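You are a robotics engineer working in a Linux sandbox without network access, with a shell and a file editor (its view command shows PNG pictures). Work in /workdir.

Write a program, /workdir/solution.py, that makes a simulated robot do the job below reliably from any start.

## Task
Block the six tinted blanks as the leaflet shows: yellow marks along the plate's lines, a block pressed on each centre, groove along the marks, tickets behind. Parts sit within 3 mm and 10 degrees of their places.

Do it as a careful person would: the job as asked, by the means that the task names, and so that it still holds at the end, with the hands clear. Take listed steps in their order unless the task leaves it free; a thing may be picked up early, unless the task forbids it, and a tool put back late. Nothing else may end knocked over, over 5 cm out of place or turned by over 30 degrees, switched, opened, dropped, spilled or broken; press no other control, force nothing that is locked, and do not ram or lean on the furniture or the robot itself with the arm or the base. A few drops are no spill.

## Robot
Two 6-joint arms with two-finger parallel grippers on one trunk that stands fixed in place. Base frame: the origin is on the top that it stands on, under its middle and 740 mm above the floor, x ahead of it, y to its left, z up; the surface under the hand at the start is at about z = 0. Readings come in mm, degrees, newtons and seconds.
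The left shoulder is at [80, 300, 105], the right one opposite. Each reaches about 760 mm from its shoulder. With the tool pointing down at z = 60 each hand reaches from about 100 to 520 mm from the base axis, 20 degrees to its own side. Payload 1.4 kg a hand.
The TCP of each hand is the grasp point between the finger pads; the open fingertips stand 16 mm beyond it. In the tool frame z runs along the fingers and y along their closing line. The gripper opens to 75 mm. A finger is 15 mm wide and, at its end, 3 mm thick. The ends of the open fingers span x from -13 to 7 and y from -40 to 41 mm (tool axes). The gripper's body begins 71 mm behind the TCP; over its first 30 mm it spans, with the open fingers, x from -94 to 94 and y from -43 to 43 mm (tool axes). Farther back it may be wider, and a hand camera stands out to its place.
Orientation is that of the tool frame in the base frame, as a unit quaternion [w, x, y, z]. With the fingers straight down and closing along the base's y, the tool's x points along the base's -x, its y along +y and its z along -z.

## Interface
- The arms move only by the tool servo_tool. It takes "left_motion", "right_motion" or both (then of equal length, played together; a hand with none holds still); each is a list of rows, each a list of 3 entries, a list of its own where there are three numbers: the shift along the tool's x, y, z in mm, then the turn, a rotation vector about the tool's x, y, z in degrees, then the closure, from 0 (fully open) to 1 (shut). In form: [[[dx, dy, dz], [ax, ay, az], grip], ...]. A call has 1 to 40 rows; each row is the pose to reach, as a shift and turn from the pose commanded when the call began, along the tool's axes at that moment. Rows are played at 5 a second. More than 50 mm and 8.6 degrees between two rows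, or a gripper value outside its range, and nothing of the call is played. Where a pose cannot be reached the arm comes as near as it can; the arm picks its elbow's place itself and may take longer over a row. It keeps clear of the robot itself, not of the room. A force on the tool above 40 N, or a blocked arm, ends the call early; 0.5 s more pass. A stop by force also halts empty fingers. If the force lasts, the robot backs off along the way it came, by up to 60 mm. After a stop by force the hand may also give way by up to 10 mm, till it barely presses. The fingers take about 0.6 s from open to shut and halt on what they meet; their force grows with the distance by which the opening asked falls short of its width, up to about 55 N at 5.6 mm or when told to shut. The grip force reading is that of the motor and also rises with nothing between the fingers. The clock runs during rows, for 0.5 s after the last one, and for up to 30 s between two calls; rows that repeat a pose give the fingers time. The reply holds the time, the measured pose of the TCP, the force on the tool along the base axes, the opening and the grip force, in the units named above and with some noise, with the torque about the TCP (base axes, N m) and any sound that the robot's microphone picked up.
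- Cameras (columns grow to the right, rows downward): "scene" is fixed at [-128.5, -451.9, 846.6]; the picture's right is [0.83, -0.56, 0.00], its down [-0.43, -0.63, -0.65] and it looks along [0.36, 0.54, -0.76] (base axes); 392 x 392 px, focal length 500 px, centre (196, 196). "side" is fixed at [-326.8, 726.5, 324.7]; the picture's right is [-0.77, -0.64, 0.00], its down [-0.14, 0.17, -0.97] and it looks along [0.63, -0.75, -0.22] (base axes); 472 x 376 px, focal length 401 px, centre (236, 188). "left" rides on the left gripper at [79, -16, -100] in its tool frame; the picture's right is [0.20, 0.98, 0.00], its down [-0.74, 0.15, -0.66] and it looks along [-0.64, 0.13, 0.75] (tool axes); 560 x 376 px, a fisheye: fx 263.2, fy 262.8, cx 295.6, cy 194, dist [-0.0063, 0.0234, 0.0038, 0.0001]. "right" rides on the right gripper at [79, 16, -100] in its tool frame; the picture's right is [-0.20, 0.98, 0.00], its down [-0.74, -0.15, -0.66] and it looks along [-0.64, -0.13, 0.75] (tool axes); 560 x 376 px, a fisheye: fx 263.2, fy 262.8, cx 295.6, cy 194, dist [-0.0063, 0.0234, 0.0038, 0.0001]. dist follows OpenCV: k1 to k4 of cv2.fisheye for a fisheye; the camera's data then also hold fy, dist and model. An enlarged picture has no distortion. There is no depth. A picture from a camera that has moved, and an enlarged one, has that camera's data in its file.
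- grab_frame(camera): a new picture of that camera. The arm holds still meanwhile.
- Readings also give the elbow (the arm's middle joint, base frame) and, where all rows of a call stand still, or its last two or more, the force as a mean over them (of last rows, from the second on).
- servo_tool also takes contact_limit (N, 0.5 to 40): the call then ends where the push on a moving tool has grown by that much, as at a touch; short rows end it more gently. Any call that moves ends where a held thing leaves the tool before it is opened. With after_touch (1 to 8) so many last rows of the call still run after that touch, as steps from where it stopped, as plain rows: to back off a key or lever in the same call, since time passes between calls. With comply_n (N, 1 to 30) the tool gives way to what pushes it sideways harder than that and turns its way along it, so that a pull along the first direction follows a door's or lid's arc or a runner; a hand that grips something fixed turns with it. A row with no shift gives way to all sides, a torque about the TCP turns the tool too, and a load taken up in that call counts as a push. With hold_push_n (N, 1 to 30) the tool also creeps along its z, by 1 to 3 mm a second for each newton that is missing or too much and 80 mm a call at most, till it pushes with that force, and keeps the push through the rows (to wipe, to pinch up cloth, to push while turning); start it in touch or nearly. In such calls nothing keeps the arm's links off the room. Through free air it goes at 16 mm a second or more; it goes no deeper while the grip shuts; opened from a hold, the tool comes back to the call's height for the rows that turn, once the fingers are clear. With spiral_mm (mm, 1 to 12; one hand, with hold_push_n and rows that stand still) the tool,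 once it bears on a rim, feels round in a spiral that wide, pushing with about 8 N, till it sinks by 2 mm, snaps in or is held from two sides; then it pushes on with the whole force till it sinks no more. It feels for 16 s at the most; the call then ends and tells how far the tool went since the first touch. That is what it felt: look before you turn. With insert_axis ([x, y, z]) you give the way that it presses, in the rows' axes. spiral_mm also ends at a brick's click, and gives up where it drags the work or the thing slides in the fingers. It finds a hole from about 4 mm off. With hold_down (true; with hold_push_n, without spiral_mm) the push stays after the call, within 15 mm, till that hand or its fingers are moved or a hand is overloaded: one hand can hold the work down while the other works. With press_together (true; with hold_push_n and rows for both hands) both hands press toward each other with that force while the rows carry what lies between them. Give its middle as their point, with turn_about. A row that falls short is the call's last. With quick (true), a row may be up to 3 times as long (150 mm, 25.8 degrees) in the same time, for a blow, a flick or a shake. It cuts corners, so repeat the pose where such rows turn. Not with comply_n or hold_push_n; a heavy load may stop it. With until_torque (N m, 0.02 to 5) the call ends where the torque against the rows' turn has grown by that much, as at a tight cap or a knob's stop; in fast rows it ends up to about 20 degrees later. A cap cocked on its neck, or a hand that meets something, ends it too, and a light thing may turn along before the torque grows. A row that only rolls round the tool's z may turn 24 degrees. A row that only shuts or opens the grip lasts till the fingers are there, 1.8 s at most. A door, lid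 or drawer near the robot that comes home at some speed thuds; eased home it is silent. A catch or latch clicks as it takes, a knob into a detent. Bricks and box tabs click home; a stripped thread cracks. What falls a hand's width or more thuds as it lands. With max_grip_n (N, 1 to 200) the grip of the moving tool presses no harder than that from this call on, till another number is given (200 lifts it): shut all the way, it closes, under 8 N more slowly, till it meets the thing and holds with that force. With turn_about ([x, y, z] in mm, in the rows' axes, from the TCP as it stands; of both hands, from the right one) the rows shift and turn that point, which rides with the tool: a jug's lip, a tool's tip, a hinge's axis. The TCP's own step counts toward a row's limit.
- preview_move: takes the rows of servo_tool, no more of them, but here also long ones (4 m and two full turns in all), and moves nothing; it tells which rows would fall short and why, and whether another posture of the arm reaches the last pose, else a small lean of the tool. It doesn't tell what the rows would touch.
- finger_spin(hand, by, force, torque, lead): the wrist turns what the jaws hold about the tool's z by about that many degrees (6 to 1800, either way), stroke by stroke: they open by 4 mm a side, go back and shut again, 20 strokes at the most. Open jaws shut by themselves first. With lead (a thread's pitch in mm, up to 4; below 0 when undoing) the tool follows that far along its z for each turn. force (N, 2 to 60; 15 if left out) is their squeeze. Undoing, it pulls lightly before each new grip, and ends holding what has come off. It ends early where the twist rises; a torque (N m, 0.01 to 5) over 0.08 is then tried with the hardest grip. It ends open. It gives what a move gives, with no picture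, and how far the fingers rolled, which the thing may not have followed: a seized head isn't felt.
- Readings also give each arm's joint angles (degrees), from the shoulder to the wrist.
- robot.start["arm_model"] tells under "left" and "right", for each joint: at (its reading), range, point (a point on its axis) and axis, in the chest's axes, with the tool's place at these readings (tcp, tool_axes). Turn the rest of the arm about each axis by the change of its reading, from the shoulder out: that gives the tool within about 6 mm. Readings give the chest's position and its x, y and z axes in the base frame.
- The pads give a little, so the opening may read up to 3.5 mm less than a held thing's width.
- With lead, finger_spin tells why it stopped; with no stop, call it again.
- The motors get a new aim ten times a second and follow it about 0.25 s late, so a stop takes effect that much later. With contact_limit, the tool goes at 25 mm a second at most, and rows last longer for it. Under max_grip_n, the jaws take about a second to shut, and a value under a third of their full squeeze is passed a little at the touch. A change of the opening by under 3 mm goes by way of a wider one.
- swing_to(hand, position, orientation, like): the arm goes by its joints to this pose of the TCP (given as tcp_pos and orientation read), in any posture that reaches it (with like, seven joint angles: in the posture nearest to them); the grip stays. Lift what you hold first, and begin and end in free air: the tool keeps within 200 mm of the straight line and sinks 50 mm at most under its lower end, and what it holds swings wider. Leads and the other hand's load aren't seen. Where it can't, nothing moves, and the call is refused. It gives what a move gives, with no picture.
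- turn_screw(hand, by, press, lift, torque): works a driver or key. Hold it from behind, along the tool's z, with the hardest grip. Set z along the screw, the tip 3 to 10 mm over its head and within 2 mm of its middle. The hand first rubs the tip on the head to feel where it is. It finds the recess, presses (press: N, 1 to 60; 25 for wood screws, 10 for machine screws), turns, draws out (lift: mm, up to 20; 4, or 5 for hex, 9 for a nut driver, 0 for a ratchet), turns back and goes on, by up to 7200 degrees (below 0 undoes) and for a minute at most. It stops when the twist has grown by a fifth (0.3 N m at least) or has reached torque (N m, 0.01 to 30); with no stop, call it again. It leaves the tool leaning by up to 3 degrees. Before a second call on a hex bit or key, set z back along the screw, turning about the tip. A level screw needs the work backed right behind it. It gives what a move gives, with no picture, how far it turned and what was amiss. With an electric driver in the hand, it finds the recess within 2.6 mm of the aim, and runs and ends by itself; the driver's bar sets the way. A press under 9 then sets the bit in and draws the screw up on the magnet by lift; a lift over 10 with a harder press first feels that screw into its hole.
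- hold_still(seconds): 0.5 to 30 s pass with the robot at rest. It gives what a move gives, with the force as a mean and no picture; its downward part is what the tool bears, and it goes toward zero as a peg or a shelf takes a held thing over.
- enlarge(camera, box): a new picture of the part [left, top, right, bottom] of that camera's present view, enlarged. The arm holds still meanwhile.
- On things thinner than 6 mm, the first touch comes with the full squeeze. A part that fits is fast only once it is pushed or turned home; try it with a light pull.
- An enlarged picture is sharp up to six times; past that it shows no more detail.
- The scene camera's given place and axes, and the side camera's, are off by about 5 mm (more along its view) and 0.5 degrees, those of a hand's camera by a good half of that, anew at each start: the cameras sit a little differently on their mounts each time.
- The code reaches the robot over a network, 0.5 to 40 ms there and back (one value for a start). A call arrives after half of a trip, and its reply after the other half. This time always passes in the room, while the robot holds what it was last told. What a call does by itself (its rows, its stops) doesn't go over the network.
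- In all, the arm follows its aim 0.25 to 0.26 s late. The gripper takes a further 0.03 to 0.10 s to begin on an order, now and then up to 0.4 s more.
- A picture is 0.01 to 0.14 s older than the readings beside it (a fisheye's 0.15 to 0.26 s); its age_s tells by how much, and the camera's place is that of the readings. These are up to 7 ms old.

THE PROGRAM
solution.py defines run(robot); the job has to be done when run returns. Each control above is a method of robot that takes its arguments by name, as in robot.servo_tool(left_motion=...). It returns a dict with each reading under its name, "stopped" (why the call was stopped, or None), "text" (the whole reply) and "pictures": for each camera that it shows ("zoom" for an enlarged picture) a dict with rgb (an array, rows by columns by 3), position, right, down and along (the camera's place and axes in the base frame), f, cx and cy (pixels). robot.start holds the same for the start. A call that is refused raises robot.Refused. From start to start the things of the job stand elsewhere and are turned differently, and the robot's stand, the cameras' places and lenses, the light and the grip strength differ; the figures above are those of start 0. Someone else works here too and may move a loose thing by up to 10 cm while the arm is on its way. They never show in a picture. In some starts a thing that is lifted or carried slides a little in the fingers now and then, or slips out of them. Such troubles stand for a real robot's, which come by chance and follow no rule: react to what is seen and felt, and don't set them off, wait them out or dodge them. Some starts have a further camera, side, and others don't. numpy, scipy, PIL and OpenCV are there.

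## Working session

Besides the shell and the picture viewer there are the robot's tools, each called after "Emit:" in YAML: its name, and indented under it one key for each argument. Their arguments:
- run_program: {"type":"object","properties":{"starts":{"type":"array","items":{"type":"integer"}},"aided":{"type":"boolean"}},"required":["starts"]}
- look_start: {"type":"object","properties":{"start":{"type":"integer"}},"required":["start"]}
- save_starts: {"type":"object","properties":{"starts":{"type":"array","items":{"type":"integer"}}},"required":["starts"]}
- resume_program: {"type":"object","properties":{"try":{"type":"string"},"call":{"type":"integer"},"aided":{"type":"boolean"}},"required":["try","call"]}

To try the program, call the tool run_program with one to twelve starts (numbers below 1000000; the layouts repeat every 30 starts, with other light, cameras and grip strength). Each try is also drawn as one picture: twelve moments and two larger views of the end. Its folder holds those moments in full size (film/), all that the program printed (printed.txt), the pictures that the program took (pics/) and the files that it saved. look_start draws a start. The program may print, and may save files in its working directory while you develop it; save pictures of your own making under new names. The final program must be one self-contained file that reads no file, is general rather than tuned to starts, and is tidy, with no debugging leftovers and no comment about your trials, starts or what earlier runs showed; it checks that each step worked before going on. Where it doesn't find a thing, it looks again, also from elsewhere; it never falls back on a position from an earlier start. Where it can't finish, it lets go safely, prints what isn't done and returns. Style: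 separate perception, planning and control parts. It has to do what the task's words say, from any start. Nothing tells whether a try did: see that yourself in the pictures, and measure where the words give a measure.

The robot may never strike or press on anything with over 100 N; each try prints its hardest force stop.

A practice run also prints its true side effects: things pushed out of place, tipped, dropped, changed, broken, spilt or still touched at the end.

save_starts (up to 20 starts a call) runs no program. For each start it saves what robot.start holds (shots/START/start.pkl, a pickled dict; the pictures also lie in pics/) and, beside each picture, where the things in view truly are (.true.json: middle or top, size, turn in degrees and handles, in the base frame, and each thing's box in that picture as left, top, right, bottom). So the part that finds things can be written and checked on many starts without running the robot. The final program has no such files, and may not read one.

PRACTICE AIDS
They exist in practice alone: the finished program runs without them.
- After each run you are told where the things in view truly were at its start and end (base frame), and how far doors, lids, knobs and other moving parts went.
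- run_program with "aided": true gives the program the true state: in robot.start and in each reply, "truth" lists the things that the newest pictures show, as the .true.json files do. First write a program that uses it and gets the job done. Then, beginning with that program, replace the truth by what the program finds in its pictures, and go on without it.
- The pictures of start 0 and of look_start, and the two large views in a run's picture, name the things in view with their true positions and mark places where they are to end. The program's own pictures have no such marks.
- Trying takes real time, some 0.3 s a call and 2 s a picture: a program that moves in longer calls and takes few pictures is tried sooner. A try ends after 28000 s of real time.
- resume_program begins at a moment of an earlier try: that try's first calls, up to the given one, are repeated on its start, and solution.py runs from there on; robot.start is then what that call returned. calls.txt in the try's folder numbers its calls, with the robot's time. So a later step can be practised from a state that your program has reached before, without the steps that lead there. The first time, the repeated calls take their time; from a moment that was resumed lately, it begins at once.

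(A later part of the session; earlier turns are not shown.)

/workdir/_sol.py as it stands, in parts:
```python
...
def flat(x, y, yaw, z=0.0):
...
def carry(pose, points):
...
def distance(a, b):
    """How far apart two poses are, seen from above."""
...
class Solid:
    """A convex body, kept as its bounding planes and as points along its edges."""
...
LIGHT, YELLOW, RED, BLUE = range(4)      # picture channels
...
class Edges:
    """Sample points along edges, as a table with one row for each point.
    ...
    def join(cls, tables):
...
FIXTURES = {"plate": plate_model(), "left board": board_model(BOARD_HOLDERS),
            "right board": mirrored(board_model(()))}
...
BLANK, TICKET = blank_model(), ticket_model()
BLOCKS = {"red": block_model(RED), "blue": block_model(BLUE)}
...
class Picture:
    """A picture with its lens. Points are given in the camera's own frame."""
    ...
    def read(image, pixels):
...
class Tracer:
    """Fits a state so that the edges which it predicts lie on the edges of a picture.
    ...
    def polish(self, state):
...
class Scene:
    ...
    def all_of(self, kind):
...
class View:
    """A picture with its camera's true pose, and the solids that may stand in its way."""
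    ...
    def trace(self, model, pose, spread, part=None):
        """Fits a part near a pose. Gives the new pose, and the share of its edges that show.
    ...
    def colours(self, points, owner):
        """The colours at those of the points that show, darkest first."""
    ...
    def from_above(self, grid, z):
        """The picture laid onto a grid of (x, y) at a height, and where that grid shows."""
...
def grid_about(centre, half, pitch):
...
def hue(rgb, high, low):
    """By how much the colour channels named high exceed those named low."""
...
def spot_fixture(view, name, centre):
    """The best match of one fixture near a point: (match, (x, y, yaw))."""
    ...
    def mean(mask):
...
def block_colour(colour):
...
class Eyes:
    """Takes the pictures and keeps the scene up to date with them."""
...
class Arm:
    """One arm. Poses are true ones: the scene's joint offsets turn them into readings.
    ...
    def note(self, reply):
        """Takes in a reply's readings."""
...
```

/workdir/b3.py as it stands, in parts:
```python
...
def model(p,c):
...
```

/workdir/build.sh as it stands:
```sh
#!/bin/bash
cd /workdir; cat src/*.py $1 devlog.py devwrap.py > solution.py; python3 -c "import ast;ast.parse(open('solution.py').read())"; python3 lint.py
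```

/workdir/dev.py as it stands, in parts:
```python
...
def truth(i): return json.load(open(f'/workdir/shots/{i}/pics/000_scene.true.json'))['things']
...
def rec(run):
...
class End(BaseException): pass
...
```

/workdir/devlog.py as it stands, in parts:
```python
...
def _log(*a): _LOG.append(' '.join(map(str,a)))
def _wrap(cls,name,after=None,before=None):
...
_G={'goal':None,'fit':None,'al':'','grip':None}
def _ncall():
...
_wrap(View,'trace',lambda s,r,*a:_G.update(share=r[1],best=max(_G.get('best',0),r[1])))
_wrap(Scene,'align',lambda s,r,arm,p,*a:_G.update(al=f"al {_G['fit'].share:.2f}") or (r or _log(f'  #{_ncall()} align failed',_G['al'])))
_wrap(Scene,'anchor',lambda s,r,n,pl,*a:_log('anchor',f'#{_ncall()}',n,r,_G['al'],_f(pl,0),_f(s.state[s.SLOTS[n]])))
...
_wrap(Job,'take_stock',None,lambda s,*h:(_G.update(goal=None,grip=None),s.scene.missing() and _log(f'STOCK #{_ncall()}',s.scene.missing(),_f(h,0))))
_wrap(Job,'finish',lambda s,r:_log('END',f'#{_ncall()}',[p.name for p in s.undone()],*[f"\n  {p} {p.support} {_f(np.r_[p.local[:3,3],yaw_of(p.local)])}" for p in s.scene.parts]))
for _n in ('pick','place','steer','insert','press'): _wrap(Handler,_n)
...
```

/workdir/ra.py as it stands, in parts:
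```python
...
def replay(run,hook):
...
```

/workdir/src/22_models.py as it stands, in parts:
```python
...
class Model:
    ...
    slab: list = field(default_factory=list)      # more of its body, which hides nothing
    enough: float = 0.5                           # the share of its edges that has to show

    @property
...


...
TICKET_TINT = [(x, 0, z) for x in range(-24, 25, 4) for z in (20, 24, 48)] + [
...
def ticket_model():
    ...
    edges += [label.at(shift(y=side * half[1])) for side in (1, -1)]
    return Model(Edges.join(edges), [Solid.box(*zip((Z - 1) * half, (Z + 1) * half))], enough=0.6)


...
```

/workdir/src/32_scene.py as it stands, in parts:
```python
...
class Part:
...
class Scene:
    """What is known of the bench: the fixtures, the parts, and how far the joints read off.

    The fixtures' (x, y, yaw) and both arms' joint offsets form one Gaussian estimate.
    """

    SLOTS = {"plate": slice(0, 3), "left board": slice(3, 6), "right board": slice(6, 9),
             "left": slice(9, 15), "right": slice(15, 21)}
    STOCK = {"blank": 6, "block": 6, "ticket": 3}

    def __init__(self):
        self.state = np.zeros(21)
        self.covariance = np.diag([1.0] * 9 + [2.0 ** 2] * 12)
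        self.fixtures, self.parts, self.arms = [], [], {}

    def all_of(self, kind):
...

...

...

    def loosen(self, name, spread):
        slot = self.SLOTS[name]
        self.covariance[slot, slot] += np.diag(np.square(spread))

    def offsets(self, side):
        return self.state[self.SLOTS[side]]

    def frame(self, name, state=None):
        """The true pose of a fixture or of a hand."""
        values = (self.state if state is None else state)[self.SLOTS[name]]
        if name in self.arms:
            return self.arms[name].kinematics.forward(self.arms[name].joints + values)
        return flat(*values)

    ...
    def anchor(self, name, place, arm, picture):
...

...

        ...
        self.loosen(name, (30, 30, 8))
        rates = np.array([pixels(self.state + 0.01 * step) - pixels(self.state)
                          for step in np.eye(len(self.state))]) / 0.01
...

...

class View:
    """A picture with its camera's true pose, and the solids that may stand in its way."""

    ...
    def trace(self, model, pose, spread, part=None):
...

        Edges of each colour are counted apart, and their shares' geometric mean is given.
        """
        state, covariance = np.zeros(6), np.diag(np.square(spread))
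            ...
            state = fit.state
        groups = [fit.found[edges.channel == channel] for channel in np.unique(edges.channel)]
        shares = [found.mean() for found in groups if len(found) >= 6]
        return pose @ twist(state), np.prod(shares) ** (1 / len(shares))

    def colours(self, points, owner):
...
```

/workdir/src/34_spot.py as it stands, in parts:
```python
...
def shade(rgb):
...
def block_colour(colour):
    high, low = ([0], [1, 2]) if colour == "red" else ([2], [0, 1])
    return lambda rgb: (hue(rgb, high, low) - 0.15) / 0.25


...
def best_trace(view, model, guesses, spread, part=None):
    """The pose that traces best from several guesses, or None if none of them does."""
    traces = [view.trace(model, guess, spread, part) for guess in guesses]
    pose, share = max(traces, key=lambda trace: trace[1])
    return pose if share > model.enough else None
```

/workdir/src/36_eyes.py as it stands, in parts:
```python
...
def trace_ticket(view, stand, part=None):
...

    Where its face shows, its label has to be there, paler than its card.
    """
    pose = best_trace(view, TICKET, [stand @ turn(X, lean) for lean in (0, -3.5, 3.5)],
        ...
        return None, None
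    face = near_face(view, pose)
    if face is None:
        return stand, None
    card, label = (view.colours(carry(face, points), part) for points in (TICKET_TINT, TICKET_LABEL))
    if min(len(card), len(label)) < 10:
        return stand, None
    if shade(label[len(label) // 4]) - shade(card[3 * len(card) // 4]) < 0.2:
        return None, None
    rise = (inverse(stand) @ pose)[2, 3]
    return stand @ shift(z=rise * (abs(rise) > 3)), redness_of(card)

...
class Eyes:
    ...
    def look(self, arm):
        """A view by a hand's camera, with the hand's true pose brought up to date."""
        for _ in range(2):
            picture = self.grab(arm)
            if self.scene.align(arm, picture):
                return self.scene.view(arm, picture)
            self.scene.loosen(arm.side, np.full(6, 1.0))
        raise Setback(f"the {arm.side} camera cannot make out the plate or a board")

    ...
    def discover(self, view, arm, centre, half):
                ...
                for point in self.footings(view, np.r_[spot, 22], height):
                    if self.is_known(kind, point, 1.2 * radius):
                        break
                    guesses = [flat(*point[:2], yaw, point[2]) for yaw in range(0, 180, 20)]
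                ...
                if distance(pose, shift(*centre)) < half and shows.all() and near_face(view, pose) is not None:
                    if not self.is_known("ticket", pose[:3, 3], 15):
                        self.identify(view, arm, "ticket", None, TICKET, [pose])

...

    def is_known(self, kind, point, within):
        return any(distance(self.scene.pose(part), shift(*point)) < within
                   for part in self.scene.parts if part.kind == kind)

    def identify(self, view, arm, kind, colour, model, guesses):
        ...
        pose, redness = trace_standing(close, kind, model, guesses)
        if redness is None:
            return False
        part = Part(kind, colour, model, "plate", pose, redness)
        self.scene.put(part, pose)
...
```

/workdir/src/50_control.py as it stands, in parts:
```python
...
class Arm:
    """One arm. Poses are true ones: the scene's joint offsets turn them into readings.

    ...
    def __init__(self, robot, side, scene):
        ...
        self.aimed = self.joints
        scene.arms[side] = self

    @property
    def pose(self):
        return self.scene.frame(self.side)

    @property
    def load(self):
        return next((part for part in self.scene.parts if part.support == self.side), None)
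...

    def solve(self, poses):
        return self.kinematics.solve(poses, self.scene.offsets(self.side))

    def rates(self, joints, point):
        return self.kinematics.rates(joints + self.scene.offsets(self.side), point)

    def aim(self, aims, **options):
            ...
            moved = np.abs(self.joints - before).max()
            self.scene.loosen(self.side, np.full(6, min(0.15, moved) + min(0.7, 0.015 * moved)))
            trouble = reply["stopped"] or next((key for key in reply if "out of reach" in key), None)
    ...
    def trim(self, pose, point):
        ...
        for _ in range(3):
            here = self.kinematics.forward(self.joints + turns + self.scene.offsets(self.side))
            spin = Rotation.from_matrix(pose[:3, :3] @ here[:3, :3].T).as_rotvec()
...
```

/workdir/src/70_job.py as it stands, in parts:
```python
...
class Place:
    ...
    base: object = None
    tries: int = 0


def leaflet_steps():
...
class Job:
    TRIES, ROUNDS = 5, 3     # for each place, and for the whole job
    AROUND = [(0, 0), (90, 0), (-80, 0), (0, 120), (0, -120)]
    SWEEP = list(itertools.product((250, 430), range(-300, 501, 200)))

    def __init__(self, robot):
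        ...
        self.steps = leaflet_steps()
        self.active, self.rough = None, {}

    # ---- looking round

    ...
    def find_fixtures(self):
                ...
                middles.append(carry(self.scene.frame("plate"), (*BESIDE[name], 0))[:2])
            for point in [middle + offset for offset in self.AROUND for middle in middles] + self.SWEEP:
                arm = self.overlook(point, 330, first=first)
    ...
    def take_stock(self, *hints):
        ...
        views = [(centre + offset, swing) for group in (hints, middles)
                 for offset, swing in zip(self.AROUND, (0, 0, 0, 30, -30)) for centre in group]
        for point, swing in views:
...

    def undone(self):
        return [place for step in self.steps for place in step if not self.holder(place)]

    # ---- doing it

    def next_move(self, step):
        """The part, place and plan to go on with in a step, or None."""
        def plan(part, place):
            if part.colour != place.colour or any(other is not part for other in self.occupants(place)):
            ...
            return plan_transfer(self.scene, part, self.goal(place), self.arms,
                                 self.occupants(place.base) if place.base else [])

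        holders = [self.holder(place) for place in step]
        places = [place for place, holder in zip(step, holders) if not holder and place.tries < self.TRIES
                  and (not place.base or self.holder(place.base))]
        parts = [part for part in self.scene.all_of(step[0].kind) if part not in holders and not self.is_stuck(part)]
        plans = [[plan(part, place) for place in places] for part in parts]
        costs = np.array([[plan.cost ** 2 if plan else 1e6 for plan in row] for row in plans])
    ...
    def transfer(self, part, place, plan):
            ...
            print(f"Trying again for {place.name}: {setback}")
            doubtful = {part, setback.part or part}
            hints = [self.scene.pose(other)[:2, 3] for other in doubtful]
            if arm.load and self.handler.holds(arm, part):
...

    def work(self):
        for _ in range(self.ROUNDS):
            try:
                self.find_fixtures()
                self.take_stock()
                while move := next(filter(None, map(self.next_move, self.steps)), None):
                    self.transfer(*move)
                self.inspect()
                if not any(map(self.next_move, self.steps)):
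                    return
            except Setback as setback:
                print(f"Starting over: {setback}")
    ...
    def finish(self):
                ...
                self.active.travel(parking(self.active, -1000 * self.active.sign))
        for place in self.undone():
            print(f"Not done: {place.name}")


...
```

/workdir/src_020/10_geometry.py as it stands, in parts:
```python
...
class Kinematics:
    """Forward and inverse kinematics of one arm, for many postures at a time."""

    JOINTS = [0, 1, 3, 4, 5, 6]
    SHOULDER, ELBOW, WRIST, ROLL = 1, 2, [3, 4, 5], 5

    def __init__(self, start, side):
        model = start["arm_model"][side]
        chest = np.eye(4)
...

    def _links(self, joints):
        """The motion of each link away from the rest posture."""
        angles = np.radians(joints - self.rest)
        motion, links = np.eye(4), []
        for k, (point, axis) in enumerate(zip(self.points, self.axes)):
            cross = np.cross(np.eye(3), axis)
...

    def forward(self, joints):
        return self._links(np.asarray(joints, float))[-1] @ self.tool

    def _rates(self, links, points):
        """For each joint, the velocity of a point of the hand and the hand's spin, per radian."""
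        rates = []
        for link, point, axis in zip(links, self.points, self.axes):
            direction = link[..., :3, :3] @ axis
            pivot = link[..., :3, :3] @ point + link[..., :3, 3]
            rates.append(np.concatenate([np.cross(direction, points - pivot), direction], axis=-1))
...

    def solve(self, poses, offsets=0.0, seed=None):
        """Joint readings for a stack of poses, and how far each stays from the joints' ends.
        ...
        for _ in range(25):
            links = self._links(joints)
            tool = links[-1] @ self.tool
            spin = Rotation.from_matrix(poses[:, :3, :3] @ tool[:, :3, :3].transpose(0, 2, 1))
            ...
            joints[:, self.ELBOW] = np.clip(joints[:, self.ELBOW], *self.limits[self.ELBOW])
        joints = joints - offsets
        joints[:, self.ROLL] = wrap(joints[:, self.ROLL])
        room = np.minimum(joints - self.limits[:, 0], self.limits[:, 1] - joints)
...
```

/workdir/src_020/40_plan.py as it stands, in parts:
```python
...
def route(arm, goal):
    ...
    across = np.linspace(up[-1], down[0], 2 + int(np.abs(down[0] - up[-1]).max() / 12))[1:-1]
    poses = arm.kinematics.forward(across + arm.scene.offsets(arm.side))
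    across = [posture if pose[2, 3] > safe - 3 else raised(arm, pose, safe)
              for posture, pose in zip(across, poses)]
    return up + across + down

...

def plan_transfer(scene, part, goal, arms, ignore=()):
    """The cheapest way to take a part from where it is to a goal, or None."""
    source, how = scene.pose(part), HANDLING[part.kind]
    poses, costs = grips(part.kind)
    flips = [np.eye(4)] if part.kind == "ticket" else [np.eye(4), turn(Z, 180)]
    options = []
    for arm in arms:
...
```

```bash
cd /workdir && rm -rf src_024 && cp -r src src_024 && python3 - <<'EOF'
import re
def sub(fn,a,b,n=1):
    s=open(fn).read();assert s.count(a)>=1,(fn,a);assert n is None or s.count(a)==n,(fn,a,s.count(a));open(fn,'w').write(s.replace(a,b))
g='src/10_geometry.py'
sub(g,'''    """Forward and inverse kinematics of one arm, for many postures at a time."""

    JOINTS = [0, 1, 3, 4, 5, 6]
''','''    """Forward and inverse kinematics of one arm, for many postures at a time.

    errors holds by how much the six joints read off, then the shift and the tilt of the arm's foot.
    """

    JOINTS, EXACT = [0, 1, 3, 4, 5, 6], np.zeros(11)
''')
sub(g,'''    def _links(self, joints):
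        """The motion of each link away from the rest posture."""
        angles = np.radians(joints - self.rest)
        motion, links = np.eye(4), []
''','''    def _links(self, joints, errors):
        """The motion of each link away from the rest posture."""
        angles = np.radians(joints + errors[:6] - self.rest)
        motion, links = shift(*self.base) @ twist(np.r_[errors[6:], 0]) @ shift(*-self.base), []
''')
sub(g,'''    def forward(self, joints):
        return self._links(np.asarray(joints, float))[-1] @ self.tool
''','''    def forward(self, joints, errors=EXACT):
        return self._links(np.asarray(joints, float), errors)[-1] @ self.tool
''')
sub(g,'''    def rates(self, joints, point):
        return self._rates(self._links(joints), point)
''','''    def rates(self, joints, point, errors=EXACT):
        return self._rates(self._links(joints, errors), point)
''')
sub(g,'def solve(self, poses, offsets=0.0, seed=None):','def solve(self, poses, errors=EXACT, seed=None):')
sub(g,'            links = self._links(joints)\n','            links = self._links(joints, errors)\n')
sub(g,'        joints = joints - offsets\n','')

s='src/32_scene.py'
sub(s,'''    """What is known of the bench: the fixtures, the parts, and how far the joints read off.

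    The fixtures' (x, y, yaw) and both arms' joint offsets form one Gaussian estimate.
    """

    SLOTS = {"plate": slice(0, 3), "left board": slice(3, 6), "right board": slice(6, 9),
             "left": slice(9, 15), "right": slice(15, 21)}
    STOCK = {"blank": 6, "block": 6, "ticket": 3}

    def __init__(self):
        self.state = np.zeros(21)
        self.covariance = np.diag([1.0] * 9 + [2.0 ** 2] * 12)
        self.fixtures, self.parts, self.arms = [], [], {}
''','''    """What is known of the bench: the fixtures, the parts, and how far the arms read off.

    The fixtures' (x, y, yaw) and both arms' errors form one Gaussian estimate.
    """

    SLOTS = {"plate": np.arange(0, 3), "left board": np.arange(3, 6), "right board": np.arange(6, 9),
             "left": np.arange(9, 20), "right": np.arange(20, 31)}
    ARM_ERRORS = (1.2, 1.2, 1.2, 3.5, 2.5, 2.5, 25, 15, 10, 0.5, 1.0)
    STOCK = {"blank": 6, "block": 6, "ticket": 3}

    def __init__(self):
        self.state, self.covariance = np.zeros(31), np.zeros((31, 31))
        self.fixtures, self.parts, self.arms = [], [], {}

    def add_arm(self, arm):
        """Enters an arm. Whatever its errors, its fingertips are at first about where they read."""
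        self.arms[arm.side] = arm
        self.loosen(arm.side, self.ARM_ERRORS)
        self.tighten(lambda state: self.frame(arm.side, state)[:3, 3], 3.0)
''')
sub(s,'''    def loosen(self, name, spread):
        slot = self.SLOTS[name]
        self.covariance[slot, slot] += np.diag(np.square(spread))

    def offsets(self, side):
        return self.state[self.SLOTS[side]]
''','''    def loosen(self, name, spread):
        """Adds doubt to the first of a fixture's or an arm's numbers."""
        slot = self.SLOTS[name][:len(spread)]
        self.covariance[slot, slot] += np.square(spread)

    def tighten(self, measure, spread):
        """Takes it that a function of the state is what the estimate says, to within a spread."""
        rates = np.array([measure(self.state + 0.01 * step) - measure(self.state)
                          for step in np.eye(len(self.state))]) / 0.01
        links = self.covariance @ rates
        doubt = rates.T @ links + spread ** 2 * np.eye(rates.shape[1])
        self.covariance = self.covariance - links @ np.linalg.solve(doubt, links.T)
''')
sub(s,'''            return self.arms[name].kinematics.forward(self.arms[name].joints + values)
''','''            return self.arms[name].kinematics.forward(self.arms[name].joints, values)
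''')
a=open(s).read();i=a.index('        rates = np.array([pixels(self.state');j=a.index('class View:')
a=a[:i]+'''        self.tighten(pixels, 5.0)
        if self.align(arm, picture, name):
            return True
        self.state, self.covariance, self.fixtures = before
        return False

    def align(self, arm, picture, wanted=None):
        """Corrects the estimate by a hand camera's picture, if the fixtures can be traced in it.

        Where one of them traces badly, the estimate may be too sure, so it is doubted and tried again.
        """
        fit, shares = self._trace_fixtures(arm, picture)
        if min(shares.values(), default=1) < 0.6:
            self.covariance, sure = self.covariance.copy(), self.covariance
            self.loosen(arm.side, np.full(6, 1.0))
            for name in self.fixtures:
                self.loosen(name, (8, 8, 1.5))
            wide, wide_shares = self._trace_fixtures(arm, picture)
            self.covariance = sure
            if wide_shares and wide.share > fit.share + 0.06:
                fit, shares = wide, wide_shares
        if wanted and shares.get(wanted, 0) < 0.5 or shares and fit.share < 0.5:
            return False
        if shares:
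            self.state, self.covariance = fit.state, (fit.covariance + fit.covariance.T) / 2
        return True

    def _trace_fixtures(self, arm, picture):
        """The best fit of the state to a picture, and how well each fixture in view traces by it."""
        def place(state):
            to_camera = inverse(self.frame(arm.side, state) @ arm.mount)
            return Edges.join(edges.at(to_camera @ self.frame(name, state))
                              for name, edges in visible.items())

        state = self.state
        for again in (False, True):
            view = self.view(arm, picture, state)
            visible = {name: view.visible(FIXTURES[name], self.frame(name, state), name, margin=2)
                       for name in self.fixtures}
            owners = np.repeat(self.fixtures, [len(edges) for edges in visible.values()])
            if len(owners) < 30:
                return None, {}
            tracer = Tracer(picture, place, self.state, self.covariance)
            fit = tracer.polish(state) if again else tracer.fit()
            state = fit.state
        return fit, {name: fit.found[owners == name].mean()
                     for name, edges in visible.items() if len(edges) >= min(60, len(owners) / 3)}


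'''+a[j:]
open(s,'w').write(a)
sub(s,'''        Edges of each colour are counted apart, and their shares' geometric mean is given.
''','''        Its coloured edges tell most, so their share counts once more, in a geometric mean.
''')
sub(s,'''        groups = [fit.found[edges.channel == channel] for channel in np.unique(edges.channel)]
        shares = [found.mean() for found in groups if len(found) >= 6]
        return pose @ twist(state), np.prod(shares) ** (1 / len(shares))
''','''        coloured = fit.found[edges.channel != LIGHT]
        return pose @ twist(state), np.sqrt(fit.share * (coloured.mean() if len(coloured) >= 6 else fit.share))
''')

c='src/50_control.py'
sub(c,"Poses are true ones: the scene's joint offsets turn them into readings.","Poses are true ones: the errors that the scene has found turn them into readings.")
sub(c,'        scene.arms[side] = self\n','        scene.add_arm(self)\n')
sub(c,'''    @property
    def load(self):''','''    @property
    def errors(self):
        return self.scene.state[Scene.SLOTS[self.side]]

    @property
    def load(self):''')
sub(c,'''    def solve(self, poses):
        return self.kinematics.solve(poses, self.scene.offsets(self.side))

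    def rates(self, joints, point):
        return self.kinematics.rates(joints + self.scene.offsets(self.side), point)
''','''    def forward(self, joints):
        return self.kinematics.forward(joints, self.errors)

    def solve(self, poses):
        return self.kinematics.solve(poses, self.errors)

    def rates(self, joints, point):
        return self.kinematics.rates(joints, point, self.errors)
''')
sub(c,'self.kinematics.forward(self.joints + turns + self.scene.offsets(self.side))','self.forward(self.joints + turns)')
sub(c,'min(0.15, moved) + min(0.7, 0.015 * moved)','min(0.15, moved) + min(0.25, 0.006 * moved)')
sub('src/40_plan.py','''    poses = arm.kinematics.forward(across + arm.scene.offsets(arm.side))
    across = [posture if pose[2, 3] > safe - 3 else raised(arm, pose, safe)
              for posture, pose in zip(across, poses)]
''','''    across = [posture if pose[2, 3] > safe - 3 else raised(arm, pose, safe)
              for posture, pose in zip(across, arm.forward(across))]
''')
e='src/36_eyes.py'
sub(e,'''        for _ in range(2):
            picture = self.grab(arm)
            if self.scene.align(arm, picture):
                return self.scene.view(arm, picture)
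            self.scene.loosen(arm.side, np.full(6, 1.0))
''','''        for _ in range(2):
            picture = self.grab(arm)
            if self.scene.align(arm, picture):
                return self.scene.view(arm, picture)
''')
EOF
grep -n "offsets" src/*.py; cat /tmp/a1.txt /tmp/a2.txt | grep 024; python3 am2.py 024_start97 024_start99 024_start100 024_start101 024_start105 024_start106 2>&1 | tail -12
```

```text
src/30_trace.py:110:        """How much the picture looks like each edge, at offsets of up to reach across it."""
src/30_trace.py:112:        offsets = np.arange(-count - spare, count + spare + 1) * self.STEP
src/30_trace.py:113:        profiles = np.zeros((len(edges), len(offsets)), np.float32)
src/30_trace.py:116:            line = pixels[rows, None] + across[rows, None] * offsets[:, None]
src/30_trace.py:128:        return np.where(edges.width[:, None] > 0, stripe, outer), offsets[columns]
src/30_trace.py:138:        response, offsets = self._responses(*seen, min(90, 3.5 * np.percentile(spread, 80) + 3))
src/30_trace.py:174:        response, offsets = self._responses(*seen, reach)
src/30_trace.py:176:        best = 1 + (response * np.exp(-0.5 * (offsets / reach) ** 2))[:, 1:-1].argmax(axis=1)
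src/30_trace.py:180:            best = np.clip(best + uphill * better, 1, len(offsets) - 2)
src/30_trace.py:183:        gap = offsets[best] + self.STEP * np.clip(0.5 * (before - after) / bend, -1, 1)
src/40_plan.py:72:    offsets: tuple = (0,)    # along the part's x
src/40_plan.py:96:    for (heading, cost), offset, lean in itertools.product(how.headings, how.offsets, range(-15, 36, 5)):
024_start97 132
024_start99 133
024_start101 128
024_start105 141
024_start97 left 107 rms [1.  0.6 0.6 0.2 0.2 0.2] off [-0.8  0.6 -0.8  0.1 -2.3  0. ] base [-3.1  2.1 -1.7  0.4 -0.5] | at start [-0.8 -0.4  1.1] mean [-1.2 -0.4 -0.5] sd [1.2 1.2 2.2]
024_start97 right 16 rms [1.3 0.2 0.5 0.2 0.2 0.1] off [ 0.4  1.8 -0.3  0.7  2.6  1. ] base [ 1.5  3.9  0.6  0.5 -1. ] | at start [-0.8 -1.  -2. ] mean [ 1.7 -1.8 -2. ] sd [0.6 0.6 1.9]
024_start99 left 101 rms [1.1 0.6 0.7 0.3 0.2 0.2] off [-0.3  1.1  0.1 -0.  -1.6  7.9] base [ 1.5  7.7  0.1  0.2 -1.2] | at start [ 3.2 -0.3 -3.9] mean [ 3.1  5.4 -0.5] sd [5.7 3.3 2.8]
Traceback (most recent call last):
  File "/workdir/am2.py", line 10, in <module>
    d=sorted(glob.glob(f'runs/*{run}*'))[-1];A=pickle.load(open(d+'/al.pkl','rb'));S=pickle.load(open(d+'/rec.pkl','rb'))[0]
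                                                           ~~~~^^^^^^^^^^^^^^^^^^
FileNotFoundError: [Errno 2] No such file or directory: 'runs/024_start100/al.pkl'
```

```bash
cd /workdir && sed -i 's/ARM_ERRORS = (1.2, 1.2, 1.2, 3.5, 2.5, 2.5, 25, 15, 10, 0.5, 1.0)/ARM_ERRORS = (1.2, 1.2, 1.2, 3.5, 2.5, 3.5, 25, 15, 10, 0.5, 1.0)/' src/32_scene.py && cat > at.py <<'EOF'
# at.py run... : the present estimator on the recorded align pictures
from dev import *
import time,os
np.set_printoptions(precision=1)
last=[]
f=Scene._trace_fixtures
def g(s,*a): r=f(s,*a);last.append(r);return r
Scene._trace_fixtures=g
def boards(n):
    T=truth(n%30);B=np.array([t['centre'][:2] for t in T if t['name']=='tinted blank']);B=B[np.argsort(-B[:,1])];out=[]
    for g in (B[:3],B[3:]):
        g=g[np.argsort(g[:,0])];v=g[-1]-g[0];out+=[*g.mean(0),np.degrees(np.arctan2(v[1],v[0]))]
    return np.array(out)
for run in sys.argv[1:]:
    d=sorted(glob.glob(f'runs/*{run}*'))[-1];A=pickle.load(open(d+'/al.pkl','rb'));S,C=rec(run);t0=time.process_time()
    class R: start=S
    sc=Scene();arms={n:Arm(R,n,sc) for n in ('left','right')};k=0;J=[];SH=[];nw=0
    for a in A:
        while k<a['i']:
            name,kw,r=C[k];k+=1
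            if name=='servo_tool' and isinstance(r,dict):
                arm=arms['left' if 'left_motion' in kw else 'right'];b=arm.joints;arm.note(r);mv=np.abs(arm.joints-b).max()
                sc.loosen(arm.side,np.full(6,min(.15,mv)+min(.25,.006*mv)))
        arm=arms[a['side']];arm.mount=a['mount']
        sc.parts=[Part(kd,c,{'blank':BLANK,'ticket':TICKET}.get(kd) or BLOCKS[c],s,l) for kd,c,s,l in a['parts'] if s in sc.fixtures or s in arms]
        r=C[k-1][2] if arm.side in C[k-1][2]['pictures'] else C[k-2][2];pic=Picture(r['pictures'][arm.side]);last.clear();p0=arm.pose
        if a['wanted']:
            n=a['wanted']
            if n in sc.fixtures: continue
            m,pl=spot_fixture(sc.view(arm,pic),n,carry(flat(*a['before'][0][Scene.SLOTS[n]]),FIXTURES[n].middle)[:2]);ok=sc.anchor(n,pl,arm,pic)
            print(run,'anchor',n,ok,[{x:round(float(y),2) for x,y in l[1].items()} for l in last]);continue
        near=min(sc.fixtures,key=lambda n:distance(sc.frame(n),p0));F0=sc.frame(near)
        ok=sc.align(arm,pic);jump=(inverse(sc.frame(near))@arm.pose-inverse(F0)@p0)[:3,3];J.append(np.linalg.norm(jump));nw+=len(last)>1
        sh=max(l[0].share for l in last) if last[0][1] else 1;SH.append(sh)
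        if not ok or sh<.62 or J[-1]>7: print('   ',a['i'],arm.side,ok,'old',round(a['share'],2),'jump',jump,[(round(l[0].share,2),{x:round(float(y),2) for x,y in l[1].items()}) for l in last])
    print(run,'jumps 50/90/max',np.percentile(J,[50,90,100]),'share',np.percentile(SH,[0,10,50]).round(2).tolist(),'old',np.percentile([a['share'] for a in A],[0,10,50]).round(2).tolist(),'wide',nw,'/',len(J),'boards off',sc.state[3:9]-boards(int(run.split('start')[1])),'\n   ',sc.state[9:20],sc.state[20:],f'{(time.process_time()-t0)/len(A):.2f}s',flush=True)
EOF
export OMP_NUM_THREADS=1 OPENBLAS_NUM_THREADS=1
timeout 550 python3 at.py 024_start98 024_start107
```

```text
024_start98 anchor plate True [{'plate': 0.84}]
024_start98 anchor left board True [{'plate': 0.84, 'left board': 0.76}]
024_start98 anchor right board True [{'plate': 0.88, 'left board': 0.94, 'right board': 0.6}]
024_start98 jumps 50/90/max [0.9 2.7 5.6] share [0.64, 0.72, 0.83] old [0.49, 0.6, 0.79] wide 6 / 128 boards off [ 5.1  1.2 -0.6  1.6  0.6 -1.2] 
    [ -0.8   1.   -0.5  -5.4  -2.4  -0.9 -21.2   2.6   2.3  -0.1  -0.7] [-0.6  0.5  0.4  2.   0.   3.4  8.3  1.   1.2  0.2 -0.1] 0.23s
024_start107 anchor plate True [{'plate': 0.86}]
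024_start107 anchor left board True [{'plate': 0.89, 'left board': 0.72}]
024_start107 anchor right board True [{'plate': 0.65, 'right board': 0.75}]
024_start107 jumps 50/90/max [0.8 2.4 5.3] share [0.64, 0.74, 0.85] old [0.49, 0.69, 0.82] wide 9 / 157 boards off [1.6 2.4 0.3 2.6 2.  0.2] 
    [-0.2  1.2 -0.1  2.1  0.4 -2.7 10.9 -1.2 -2.1 -0.  -1.3] [ 0.2  0.7  0.4  1.6 -1.2 -1.8  7.7 -2.7 -0.5 -0.2 -0.2] 0.23s
```

```bash
cd /workdir && export OMP_NUM_THREADS=1 OPENBLAS_NUM_THREADS=1; cat /tmp/a1.txt /tmp/a2.txt | grep 024; timeout 570 python3 at.py 024_start99 024_start104 024_start91 024_start97 024_start100 024_start101 024_start105 024_start106
```

```text
024_start97 132
024_start99 133
024_start100 129
024_start101 128
024_start105 141
024_start106 117
024_start99 anchor plate True [{'plate': 0.85}]
024_start99 anchor left board True [{'plate': 0.8, 'left board': 0.77}]
024_start99 anchor right board True [{'plate': 0.59, 'left board': 0.72, 'right board': 0.68}, {'plate': 0.45, 'left board': 0.64, 'right board': 0.68}]
024_start99 jumps 50/90/max [0.9 2.2 3.5] share [0.66, 0.73, 0.83] old [0.55, 0.67, 0.8] wide 3 / 130 boards off [-0.5  0.4  0.1  0.2 -1.   0.1] 
    [-0.5  1.4  0.   0.1 -1.5  7.9  1.5  6.9  0.7  0.1 -1.4] [ 0.7  0.  -0.3 -0.7  2.  -1.1 -4.6  2.3  0.7 -0.  -0.2] 0.23s
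024_start104 anchor plate True [{'plate': 0.85}]
024_start104 anchor left board True [{'plate': 0.96, 'left board': 0.72}]
024_start104 anchor right board True [{'plate': 0.66, 'left board': 0.71, 'right board': 0.74}]
024_start104 jumps 50/90/max [0.9 2.  5.8] share [0.7, 0.77, 0.85] old [0.7, 0.76, 0.86] wide 7 / 136 boards off [-0.4  0.7  0.   0.9  0.4  0.1] 
    [-0.6  0.7  0.5  3.3 -0.4 -1.9 17.6 -1.3 -1.4  0.  -0.9] [-0.1  0.6 -0.1 -1.5 -0.3 -3.8 -6.   1.1  1.7 -0.1 -0.4] 0.26s
024_start91 anchor plate True [{'plate': 0.88}]
024_start91 anchor left board True [{'plate': 0.87, 'left board': 0.7}]
024_start91 anchor right board True [{'plate': 0.86, 'left board': 0.95, 'right board': 0.71}]
024_start91 jumps 50/90/max [1.  2.4 4. ] share [0.64, 0.76, 0.85] old [0.64, 0.76, 0.86] wide 1 / 125 boards off [ 0.4  0.4 -0.   0.2 -0.5  0.1] 
    [-0.2  0.6  0.5  0.2  0.  -0.5  3.9 -1.4  0.9  0.1 -0.8] [-0.3 -0.2  1.4  0.6 -1.6 -3.1  8.2  0.3 -2.1 -0.3 -0.8] 0.22s
024_start97 anchor plate True [{'plate': 0.86}]
024_start97 anchor left board True [{'plate': 0.85, 'left board': 0.73}]
024_start97 anchor right board True [{'plate': 0.9, 'left board': 0.85, 'right board': 0.73}]
024_start97 jumps 50/90/max [1.1 2.8 5.1] share [0.65, 0.73, 0.83] old [0.62, 0.74, 0.83] wide 4 / 129 boards off [-0.4  2.1 -0.4  1.1  0.6 -0.3] 
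    [-0.9  0.5  0.  -0.4 -2.1 -0.2  0.3  1.9  1.   0.1 -0.5] [-0.2  0.4  0.4  0.6  3.   0.6  2.5  8.3  0.5  0.1  0. ] 0.23s
024_start100 anchor plate True [{'plate': 0.85}]
024_start100 anchor left board True [{'plate': 0.95, 'left board': 0.77}]
024_start100 anchor right board True [{'plate': 0.7, 'left board': 0.75, 'right board': 0.74}]
024_start100 jumps 50/90/max [0.9 1.9 3.9] share [0.65, 0.75, 0.86] old [0.68, 0.73, 0.85] wide 5 / 126 boards off [ 1.5  1.   0.1  3.2  0.1 -0.4] 
    [-0.5  1.  -0.5 -0.3 -1.2  0.2  0.3  1.8  1.5  0.2 -0.6] [  0.3   0.4  -0.1  -2.2   1.4  -0.9 -10.2   2.1  -1.   -0.1  -0.5] 0.25s
024_start101 anchor plate True [{'plate': 0.85}]
024_start101 anchor left board True [{'plate': 0.83, 'left board': 0.82}]
024_start101 anchor right board True [{'plate': 0.78, 'left board': 0.92, 'right board': 0.7}]
024_start101 jumps 50/90/max [1.  2.5 4.3] share [0.66, 0.77, 0.87] old [0.67, 0.77, 0.86] wide 1 / 125 boards off [-0.1  8.9  0.2  2.   8.4  0. ] 
    [-0.2  1.2  0.1  2.5  1.5  1.4 11.6  4.8 -1.3 -0.4 -1.1] [-0.1  1.   0.1  0.8  1.5  0.3  2.4  6.7  3.8 -0.2 -0. ] 0.20s
024_start105 anchor plate True [{'plate': 0.83}]
024_start105 anchor left board True [{'plate': 0.85, 'left board': 0.73}]
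024_start105 anchor right board True [{'plate': 0.86, 'left board': 0.95, 'right board': 0.68}]
024_start105 jumps 50/90/max [1.2 2.5 6.2] share [0.67, 0.73, 0.81] old [0.67, 0.73, 0.81] wide 10 / 138 boards off [ 0.9 -0.2 -0.2  0.4 -0.8 -0.4] 
    [-0.3  0.7 -0.2  2.  -1.4 -0.9  8.6  1.6 -1.4  0.3 -0.7] [-0.2  0.9  1.1 -1.3 -0.6 -1.2  0.  -0.2  2.2 -0.2 -1.2] 0.28s
024_start106 anchor plate True [{'plate': 0.86}]
024_start106 anchor left board True [{'plate': 0.94, 'left board': 0.79}]
024_start106 anchor right board True [{'plate': 0.85, 'left board': 0.92, 'right board': 0.73}]
024_start106 jumps 50/90/max [1.1 2.1 5.2] share [0.74, 0.8, 0.87] old [0.68, 0.78, 0.87] wide 5 / 114 boards off [-2.5  6.2  0.3 -2.9  5.6 -0. ] 
    [-0.2  0.7  0.6  1.9  0.1  2.1  8.6  7.5  0.2  0.  -0.9] [ 0.1  0.9 -0.   0.4  0.7 -0.6  0.2  4.9  4.3 -0.1  0.1] 0.27s
```

```bash
cd /workdir && cat > dv.py <<'EOF'
# dv.py : captures the discover views of the first calls of each 024 run
from ra import *
out=[]
def hook(m,R):
    f=m.Eyes.discover
    def g(s,view,arm,centre,half):
        rec=dict(run=run,i=R.i,pic=R.C[R.i-1][2]['pictures'],pose=view.pose,solids=[(o,x.planes) for o,x in view.solids if isinstance(o,str)],centre=centre)
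        f(s,view,arm,centre,half);rec['parts']=[(p.kind,p.colour,s.scene.pose(p)) for p in s.scene.parts];out.append(rec)
        if len([o for o in out if o['run']==run])>=2: raise End()
    m.Eyes.discover=g
for d in sorted(glob.glob('runs/024*')):
    run=d[5:];replay(run,hook)
pickle.dump(out,open('dv.pkl','wb'))
EOF
python3 dv.py >/dev/null; cat > dv2.py <<'EOF'
from dev import *
V=pickle.load(open('dv.pkl','rb'))
def contrast(view,centre,measure,radius=11):
    pitch=radius/8;grid=grid_about(centre,170+2*radius,pitch);rgb,seen=view.from_above(grid,22)
    level,seen=np.clip(measure(rgb),0,1),seen.astype(np.float32);away=np.linalg.norm(grid_about((0,0),2*radius,pitch),axis=-1)/radius
    def mean(mask):
        k=mask.astype(np.float32)/mask.sum();return cv2.filter2D(level*seen,-1,k)/np.maximum(cv2.filter2D(seen,-1,k),.6)
    return grid,mean(away<.95)-mean((away>1.2)&(away<1.7))
M={'old':block_colour('red'),'h.3':lambda c:(hue(c,[0],[1,2])-.3)/.25,'h.4':lambda c:(hue(c,[0],[1,2])-.4)/.25,'l.1':lambda c:(c[...,0]-1.3*c[...,1:].max(-1)-.1)/.12,'l.15':lambda c:(c[...,0]-1.3*c[...,1:].max(-1)-.15)/.1}
for n,m in M.items():
    T=[];F=[]
    for v in V:
        view=View(Picture(next(iter(v['pic'].values()))),v['pose'],[(o,Solid(p,None)) for o,p in v['solids']]);g,c=contrast(view,v['centre'],m)
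        for k,col,p in v['parts']:
            if distance(p,shift(*v['centre']))>150: continue
            d=np.linalg.norm(g-p[:2,3],axis=-1)
            if col=='red' and p[2,3]<15: T.append(c[d<9].max())
            if col=='brown' and k=='blank': F.append(c[d<35].max())
    print(n,'true',np.sort(T)[[0,1,2,len(T)//2]],'false',np.sort(F)[[len(F)//2,-3,-2,-1]])
EOF
python3 dv2.py
```

```text
old true [0.78 0.78 0.78 0.87] false [0.59 0.67 0.67 0.69]
h.3 true [0.64 0.64 0.64 0.78] false [0.26 0.36 0.39 0.46]
h.4 true [0.54 0.54 0.55 0.72] false [0.03 0.1  0.11 0.16]
l.1 true [0.52 0.57 0.58 0.75] false [0.   0.02 0.03 0.08]
l.15 true [0.41 0.47 0.49 0.68] false [0. 0. 0. 0.]
```

```bash
cd /workdir && python3 - <<'EOF'
def sub(fn,a,b,n=1):
    s=open(fn).read();assert s.count(a)>=1,(fn,a);assert n is None or s.count(a)==n,(fn,a,s.count(a));open(fn,'w').write(s.replace(a,b))
sub('src/34_spot.py','''    high, low = ([0], [1, 2]) if colour == "red" else ([2], [0, 1])
    return lambda rgb: (hue(rgb, high, low) - 0.15) / 0.25
''','''    """A measure that is high on such a block. Red has to be redder than a brown blank."""
    high, low, least = ([0], [1, 2], 0.35) if colour == "red" else ([2], [0, 1], 0.15)
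    return lambda rgb: (hue(rgb, high, low) - least) / 0.25
''')
m='src/22_models.py'
sub(m,'    enough: float = 0.5                           # the share of its edges that has to show\n','')
sub(m,', enough=0.6)',')')
e='src/36_eyes.py'
sub(e,'''    """The pose that traces best from several guesses, or None if none of them does."""
    traces = [view.trace(model, guess, spread, part) for guess in guesses]
    pose, share = max(traces, key=lambda trace: trace[1])
    return pose if share > model.enough else None
''','''    """The pose that traces best from several guesses, or None if none of them does.

    A part that is not yet known has to show more of its edges than a known one.
    """
    traces = [view.trace(model, guess, spread, part) for guess in guesses]
    pose, share = max(traces, key=lambda trace: trace[1])
    return pose if share > (0.54 if part else 0.68) else None
''')
sub(e,'''    Where its face shows, its label has to be there, paler than its card.
''','''    Its redness counts only where its face shows, with the label paler than the card.
''')
sub(e,'''    face = near_face(view, pose)
    if face is None:
        return stand, None
    card, label = (view.colours(carry(face, points), part) for points in (TICKET_TINT, TICKET_LABEL))
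    if min(len(card), len(label)) < 10:
        return stand, None
    if shade(label[len(label) // 4]) - shade(card[3 * len(card) // 4]) < 0.2:
        return None, None
    rise = (inverse(stand) @ pose)[2, 3]
''','''    face = near_face(view, pose)
    if face is None:
        return stand, None
    card, label = (view.colours(carry(face, points), part) for points in (TICKET_TINT, TICKET_LABEL))
    if min(len(card), len(label)) < 10 or shade(label[len(label) // 4]) - shade(card[3 * len(card) // 4]) < 0.2:
        return stand, None
    rise = (inverse(stand) @ pose)[2, 3]
''')
sub(e,'''                    if self.is_known(kind, point, 1.2 * radius):
''','''                    if self.is_known(kind, point):
''')
sub(e,'''                    if not self.is_known("ticket", pose[:3, 3], 15):
''','''                    if not self.is_known("ticket", pose[:3, 3]):
''')
sub(e,'''    def is_known(self, kind, point, within):
        return any(distance(self.scene.pose(part), shift(*point)) < within
                   for part in self.scene.parts if part.kind == kind)
''','''    def is_known(self, kind, point):
        """Whether a known part stands so near a point that no other of its kind could be there."""
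        within = {"blank": 45, "block": 17, "ticket": 15}[kind]
        return any(distance(self.scene.pose(part), shift(*point)) < within for part in self.scene.all_of(kind))
''')
sub(e,'''        if redness is None:
            return False
''','''        if redness is None or self.is_known(kind, pose[:3, 3]):
            return False
''')

p='src/40_plan.py'
sub(p,'''def plan_transfer(scene, part, goal, arms, ignore=()):
    """The cheapest way to take a part from where it is to a goal, or None."""
''','''def repeat_costs(poses, failed):
    """What it costs to have the hand turned as it was in the tries that failed."""
    return sum(3.0 * (np.einsum("nij,ij->n", poses[:, :3, :3], pose[:3, :3]) > 2.8) for pose in failed)


def plan_transfer(scene, part, goal, arms, ignore, failed):
    """The cheapest way to take a part from where it is to a goal, or None."""
''')
sub(p,'''    poses, costs = grips(part.kind)
''','''    poses, costs = grips(part.kind)
    costs = costs + repeat_costs(source @ poses, failed)
''')

j='src/70_job.py'
sub(j,'''    tries: int = 0
''','''    tries: int = 0
    failed: list = field(default_factory=list)       # the hand's grasp poses in the tries that failed
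''')
sub(j,'    TRIES, ROUNDS = 5, 3     # for each place, and for the whole job','    TRIES, ROUNDS = 7, 3     # for each place, and for the whole job')
sub(j,'''    def undone(self):
        return [place for step in self.steps for place in step if not self.holder(place)]
''','''    def open_places(self, step):
        """The places of a step that are still to be filled, and can be."""
        return [place for place in step if not self.holder(place) and place.tries < self.TRIES
                and (not place.base or self.holder(place.base))]

    def placed_parts(self):
        return [self.holder(place) for step in self.steps for place in step]
''')
sub(j,'''    def next_move(self, step):
        """The part, place and plan to go on with in a step, or None."""
''','''    def next_move(self, places):
        """The part, place and plan to go on with, for some places of one step; or None."""
''')
sub(j,'''                                 self.occupants(place.base) if place.base else [])

        holders = [self.holder(place) for place in step]
        places = [place for place, holder in zip(step, holders) if not holder and place.tries < self.TRIES
                  and (not place.base or self.holder(place.base))]
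        parts = [part for part in self.scene.all_of(step[0].kind) if part not in holders and not self.is_stuck(part)]
''','''                                 self.occupants(place.base) if place.base else [], place.failed)

        placed = self.placed_parts()
        parts = [part for part in self.scene.all_of(places[0].kind)
                 if part not in placed and not self.is_stuck(part)]
''')
sub(j,'''            doubtful = {part, setback.part or part}
''','''            place.failed.append(origin() @ plan.grip)
            doubtful = {part, setback.part or part}
''')
sub(j,'''    def work(self):
        for _ in range(self.ROUNDS):
            try:
                self.find_fixtures()
                self.take_stock()
                while move := next(filter(None, map(self.next_move, self.steps)), None):
                    self.transfer(*move)
                self.inspect()
                if not any(map(self.next_move, self.steps)):
                    return
''','''    def review(self, places):
        """No way to fill these places is seen, so all parts that are not in place are sought anew."""
        print(f"Looking again for {places[0].name}")
        placed = self.placed_parts()
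        self.scene.parts = [part for part in self.scene.parts if part in placed]
        self.AROUND = self.AROUND[1:] + self.AROUND[:1]
        self.take_stock()
        for place in places:
            place.tries += 2

    def work(self):
        for _ in range(self.ROUNDS):
            try:
                self.find_fixtures()
                self.take_stock()
                while places := next(filter(None, map(self.open_places, self.steps)), None):
                    if move := self.next_move(places):
                        self.transfer(*move)
                    else:
                        self.review(places)
                self.inspect()
                if not any(map(self.open_places, self.steps)):
                    return
''')
sub(j,'''        for place in self.undone():
            print(f"Not done: {place.name}")
''','''        for place in itertools.chain(*self.steps):
            if not self.holder(place):
                print(f"Not done: {place.name}")
''')
sub(j,'''    AROUND = [(0, 0), (90, 0), (-80, 0), (0, 120), (0, -120)]
''','')
sub(j,'''        self.active, self.rough = None, {}
''','''        self.active, self.rough = None, {}
        self.angles = [((0, 0), 0), ((90, 0), 0), ((-80, 0), 0), ((0, 120), 30), ((0, -120), -30)]
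''')
sub(j,'''for offset in self.AROUND for middle in middles]''','''for offset, _ in self.angles for middle in middles]''')
sub(j,'''                 for offset, swing in zip(self.AROUND, (0, 0, 0, 30, -30)) for centre in group]''','''                 for offset, swing in self.angles for centre in group]''')
sub(j,'self.AROUND = self.AROUND[1:] + self.AROUND[:1]','self.angles.append(self.angles.pop(0))')
sub(j,'''        self.angles = [((0, 0), 0), ((90, 0), 0), ((-80, 0), 0), ((0, 120), 30), ((0, -120), -30)]
''','''        self.angles = list(self.ANGLES)
''')
sub(j,'''    SWEEP =''','''    ANGLES = ((0, 0), 0), ((90, 0), 0), ((-80, 0), 0), ((0, 120), 30), ((0, -120), -30)     # to look from
    SWEEP =''')

d='devlog.py'
sub(d,"[p.name for p in s.undone()]","[p.name for st in s.steps for p in st if not s.holder(p)]")
sub(d,'''_wrap(Scene,'align',lambda s,r,arm,p,*a:_G.update(al=f"al {_G['fit'].share:.2f}") or (r or _log(f'  #{_ncall()} align failed',_G['al'])))''',
 '''_wrap(Scene,'_trace_fixtures',lambda s,r,*a:_G['tf'].append(r[0].share if r[1] else 9))
_wrap(Scene,'align',lambda s,r,arm,p,*a:_G.update(al=f"al {max(_G['tf']):.2f}") or (r or _log(f'  #{_ncall()} align failed',_G['al'])),lambda *a:_G.update(tf=[]))
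_wrap(Job,'review',None,lambda s,p:_log(f'!! REVIEW #{_ncall()}',[x.name for x in p]))''')
EOF
./build.sh; cat smoke.py; cat lint.py | head -30
```

```text
unused globals [] unused methods []
# replays a recorded run against the current source + log, until the calls diverge
import sys,types,traceback
from dev import Replay,End,source
m=types.ModuleType('cur');sys.modules['cur']=m;exec(compile(source()+open('devlog.py').read(),'solution.py','exec'),m.__dict__)
R=Replay(sys.argv[1])
try: m.run(R)
except End as e: print('diverged',e)
except Exception: print(traceback.format_exc()[-900:])
open('v/log.txt','w').write('\n'.join(m._LOG)+'\n')
print('\n'.join(m._LOG[-int(sys.argv[2]) if len(sys.argv)>2 else -8:]))
import ast,symtable,builtins,glob,re
src=''.join(open(f).read() for f in sorted(glob.glob('/workdir/src/*.py')))
top=symtable.symtable(src,'s','exec');defined={s.get_name() for s in top.get_symbols() if s.is_assigned() or s.is_imported() or s.is_namespace()}
used=set()
def walk(t):
    for s in t.get_symbols():
        if s.is_referenced() and (s.is_global() or t is top):
            used.add(s.get_name())
            if s.get_name() not in defined and not hasattr(builtins,s.get_name()): print('undefined',s.get_name(),'in',t.get_name())
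        if False and s.is_local() and not s.is_referenced() and not s.is_parameter() and s.get_name()!='_' and not any(s.get_name() in c.get_identifiers() for c in t.get_children()): print('unused local',s.get_name(),t.get_name())
    for c in t.get_children(): walk(c)
walk(top)
tree=ast.parse(src)
attrs={n.attr for n in ast.walk(tree) if isinstance(n,ast.Attribute)}
names={n.id for n in ast.walk(tree) if isinstance(n,ast.Name) and isinstance(n.ctx,ast.Load)}
print('unused globals',[n for n in defined-names-{'run'} if not n.startswith('.')],end=' ')
print('unused methods',[f.name for c in ast.walk(tree) if isinstance(c,ast.ClassDef) for f in c.body if isinstance(f,ast.FunctionDef) and f.name not in attrs and not f.name.startswith('__')])
own={f.name for c in ast.walk(tree) if isinstance(c,ast.ClassDef) for f in c.body if isinstance(f,ast.FunctionDef)}|{n.attr for n in ast.walk(tree) if isinstance(n,ast.Attribute) and isinstance(n.ctx,ast.Store)}|{n.id for n in ast.walk(tree) if isinstance(n,ast.Name) and isinstance(n.ctx,ast.Store)}
for n in ast.walk(tree):
    if isinstance(n,ast.Attribute) and isinstance(n.value,(ast.Name,ast.Attribute)):
        o=n.value.id if isinstance(n.value,ast.Name) else n.value.attr
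        if o in('self','arm','scene','eyes','handler','part','place','plan','view','job','how') and n.attr not in own and n.attr not in('__dict__','faces','inward','clear'): print('unknown attr',o,n.attr,n.lineno)Traceback (most recent call last):
  File "<stdin>", line 13, in <module>
  File "<stdin>", line 2, in sub
AssertionError: ('src/36_eyes.py', '    """The pose that traces best from several guesses, or None if none of them does."""\n    traces = [view.trace(model, guess, spread, part) for guess in guesses]\n    pose, share = max(traces, key=lambda trace: trace[1])\n    return pose if share > model.enough else None\n')
```

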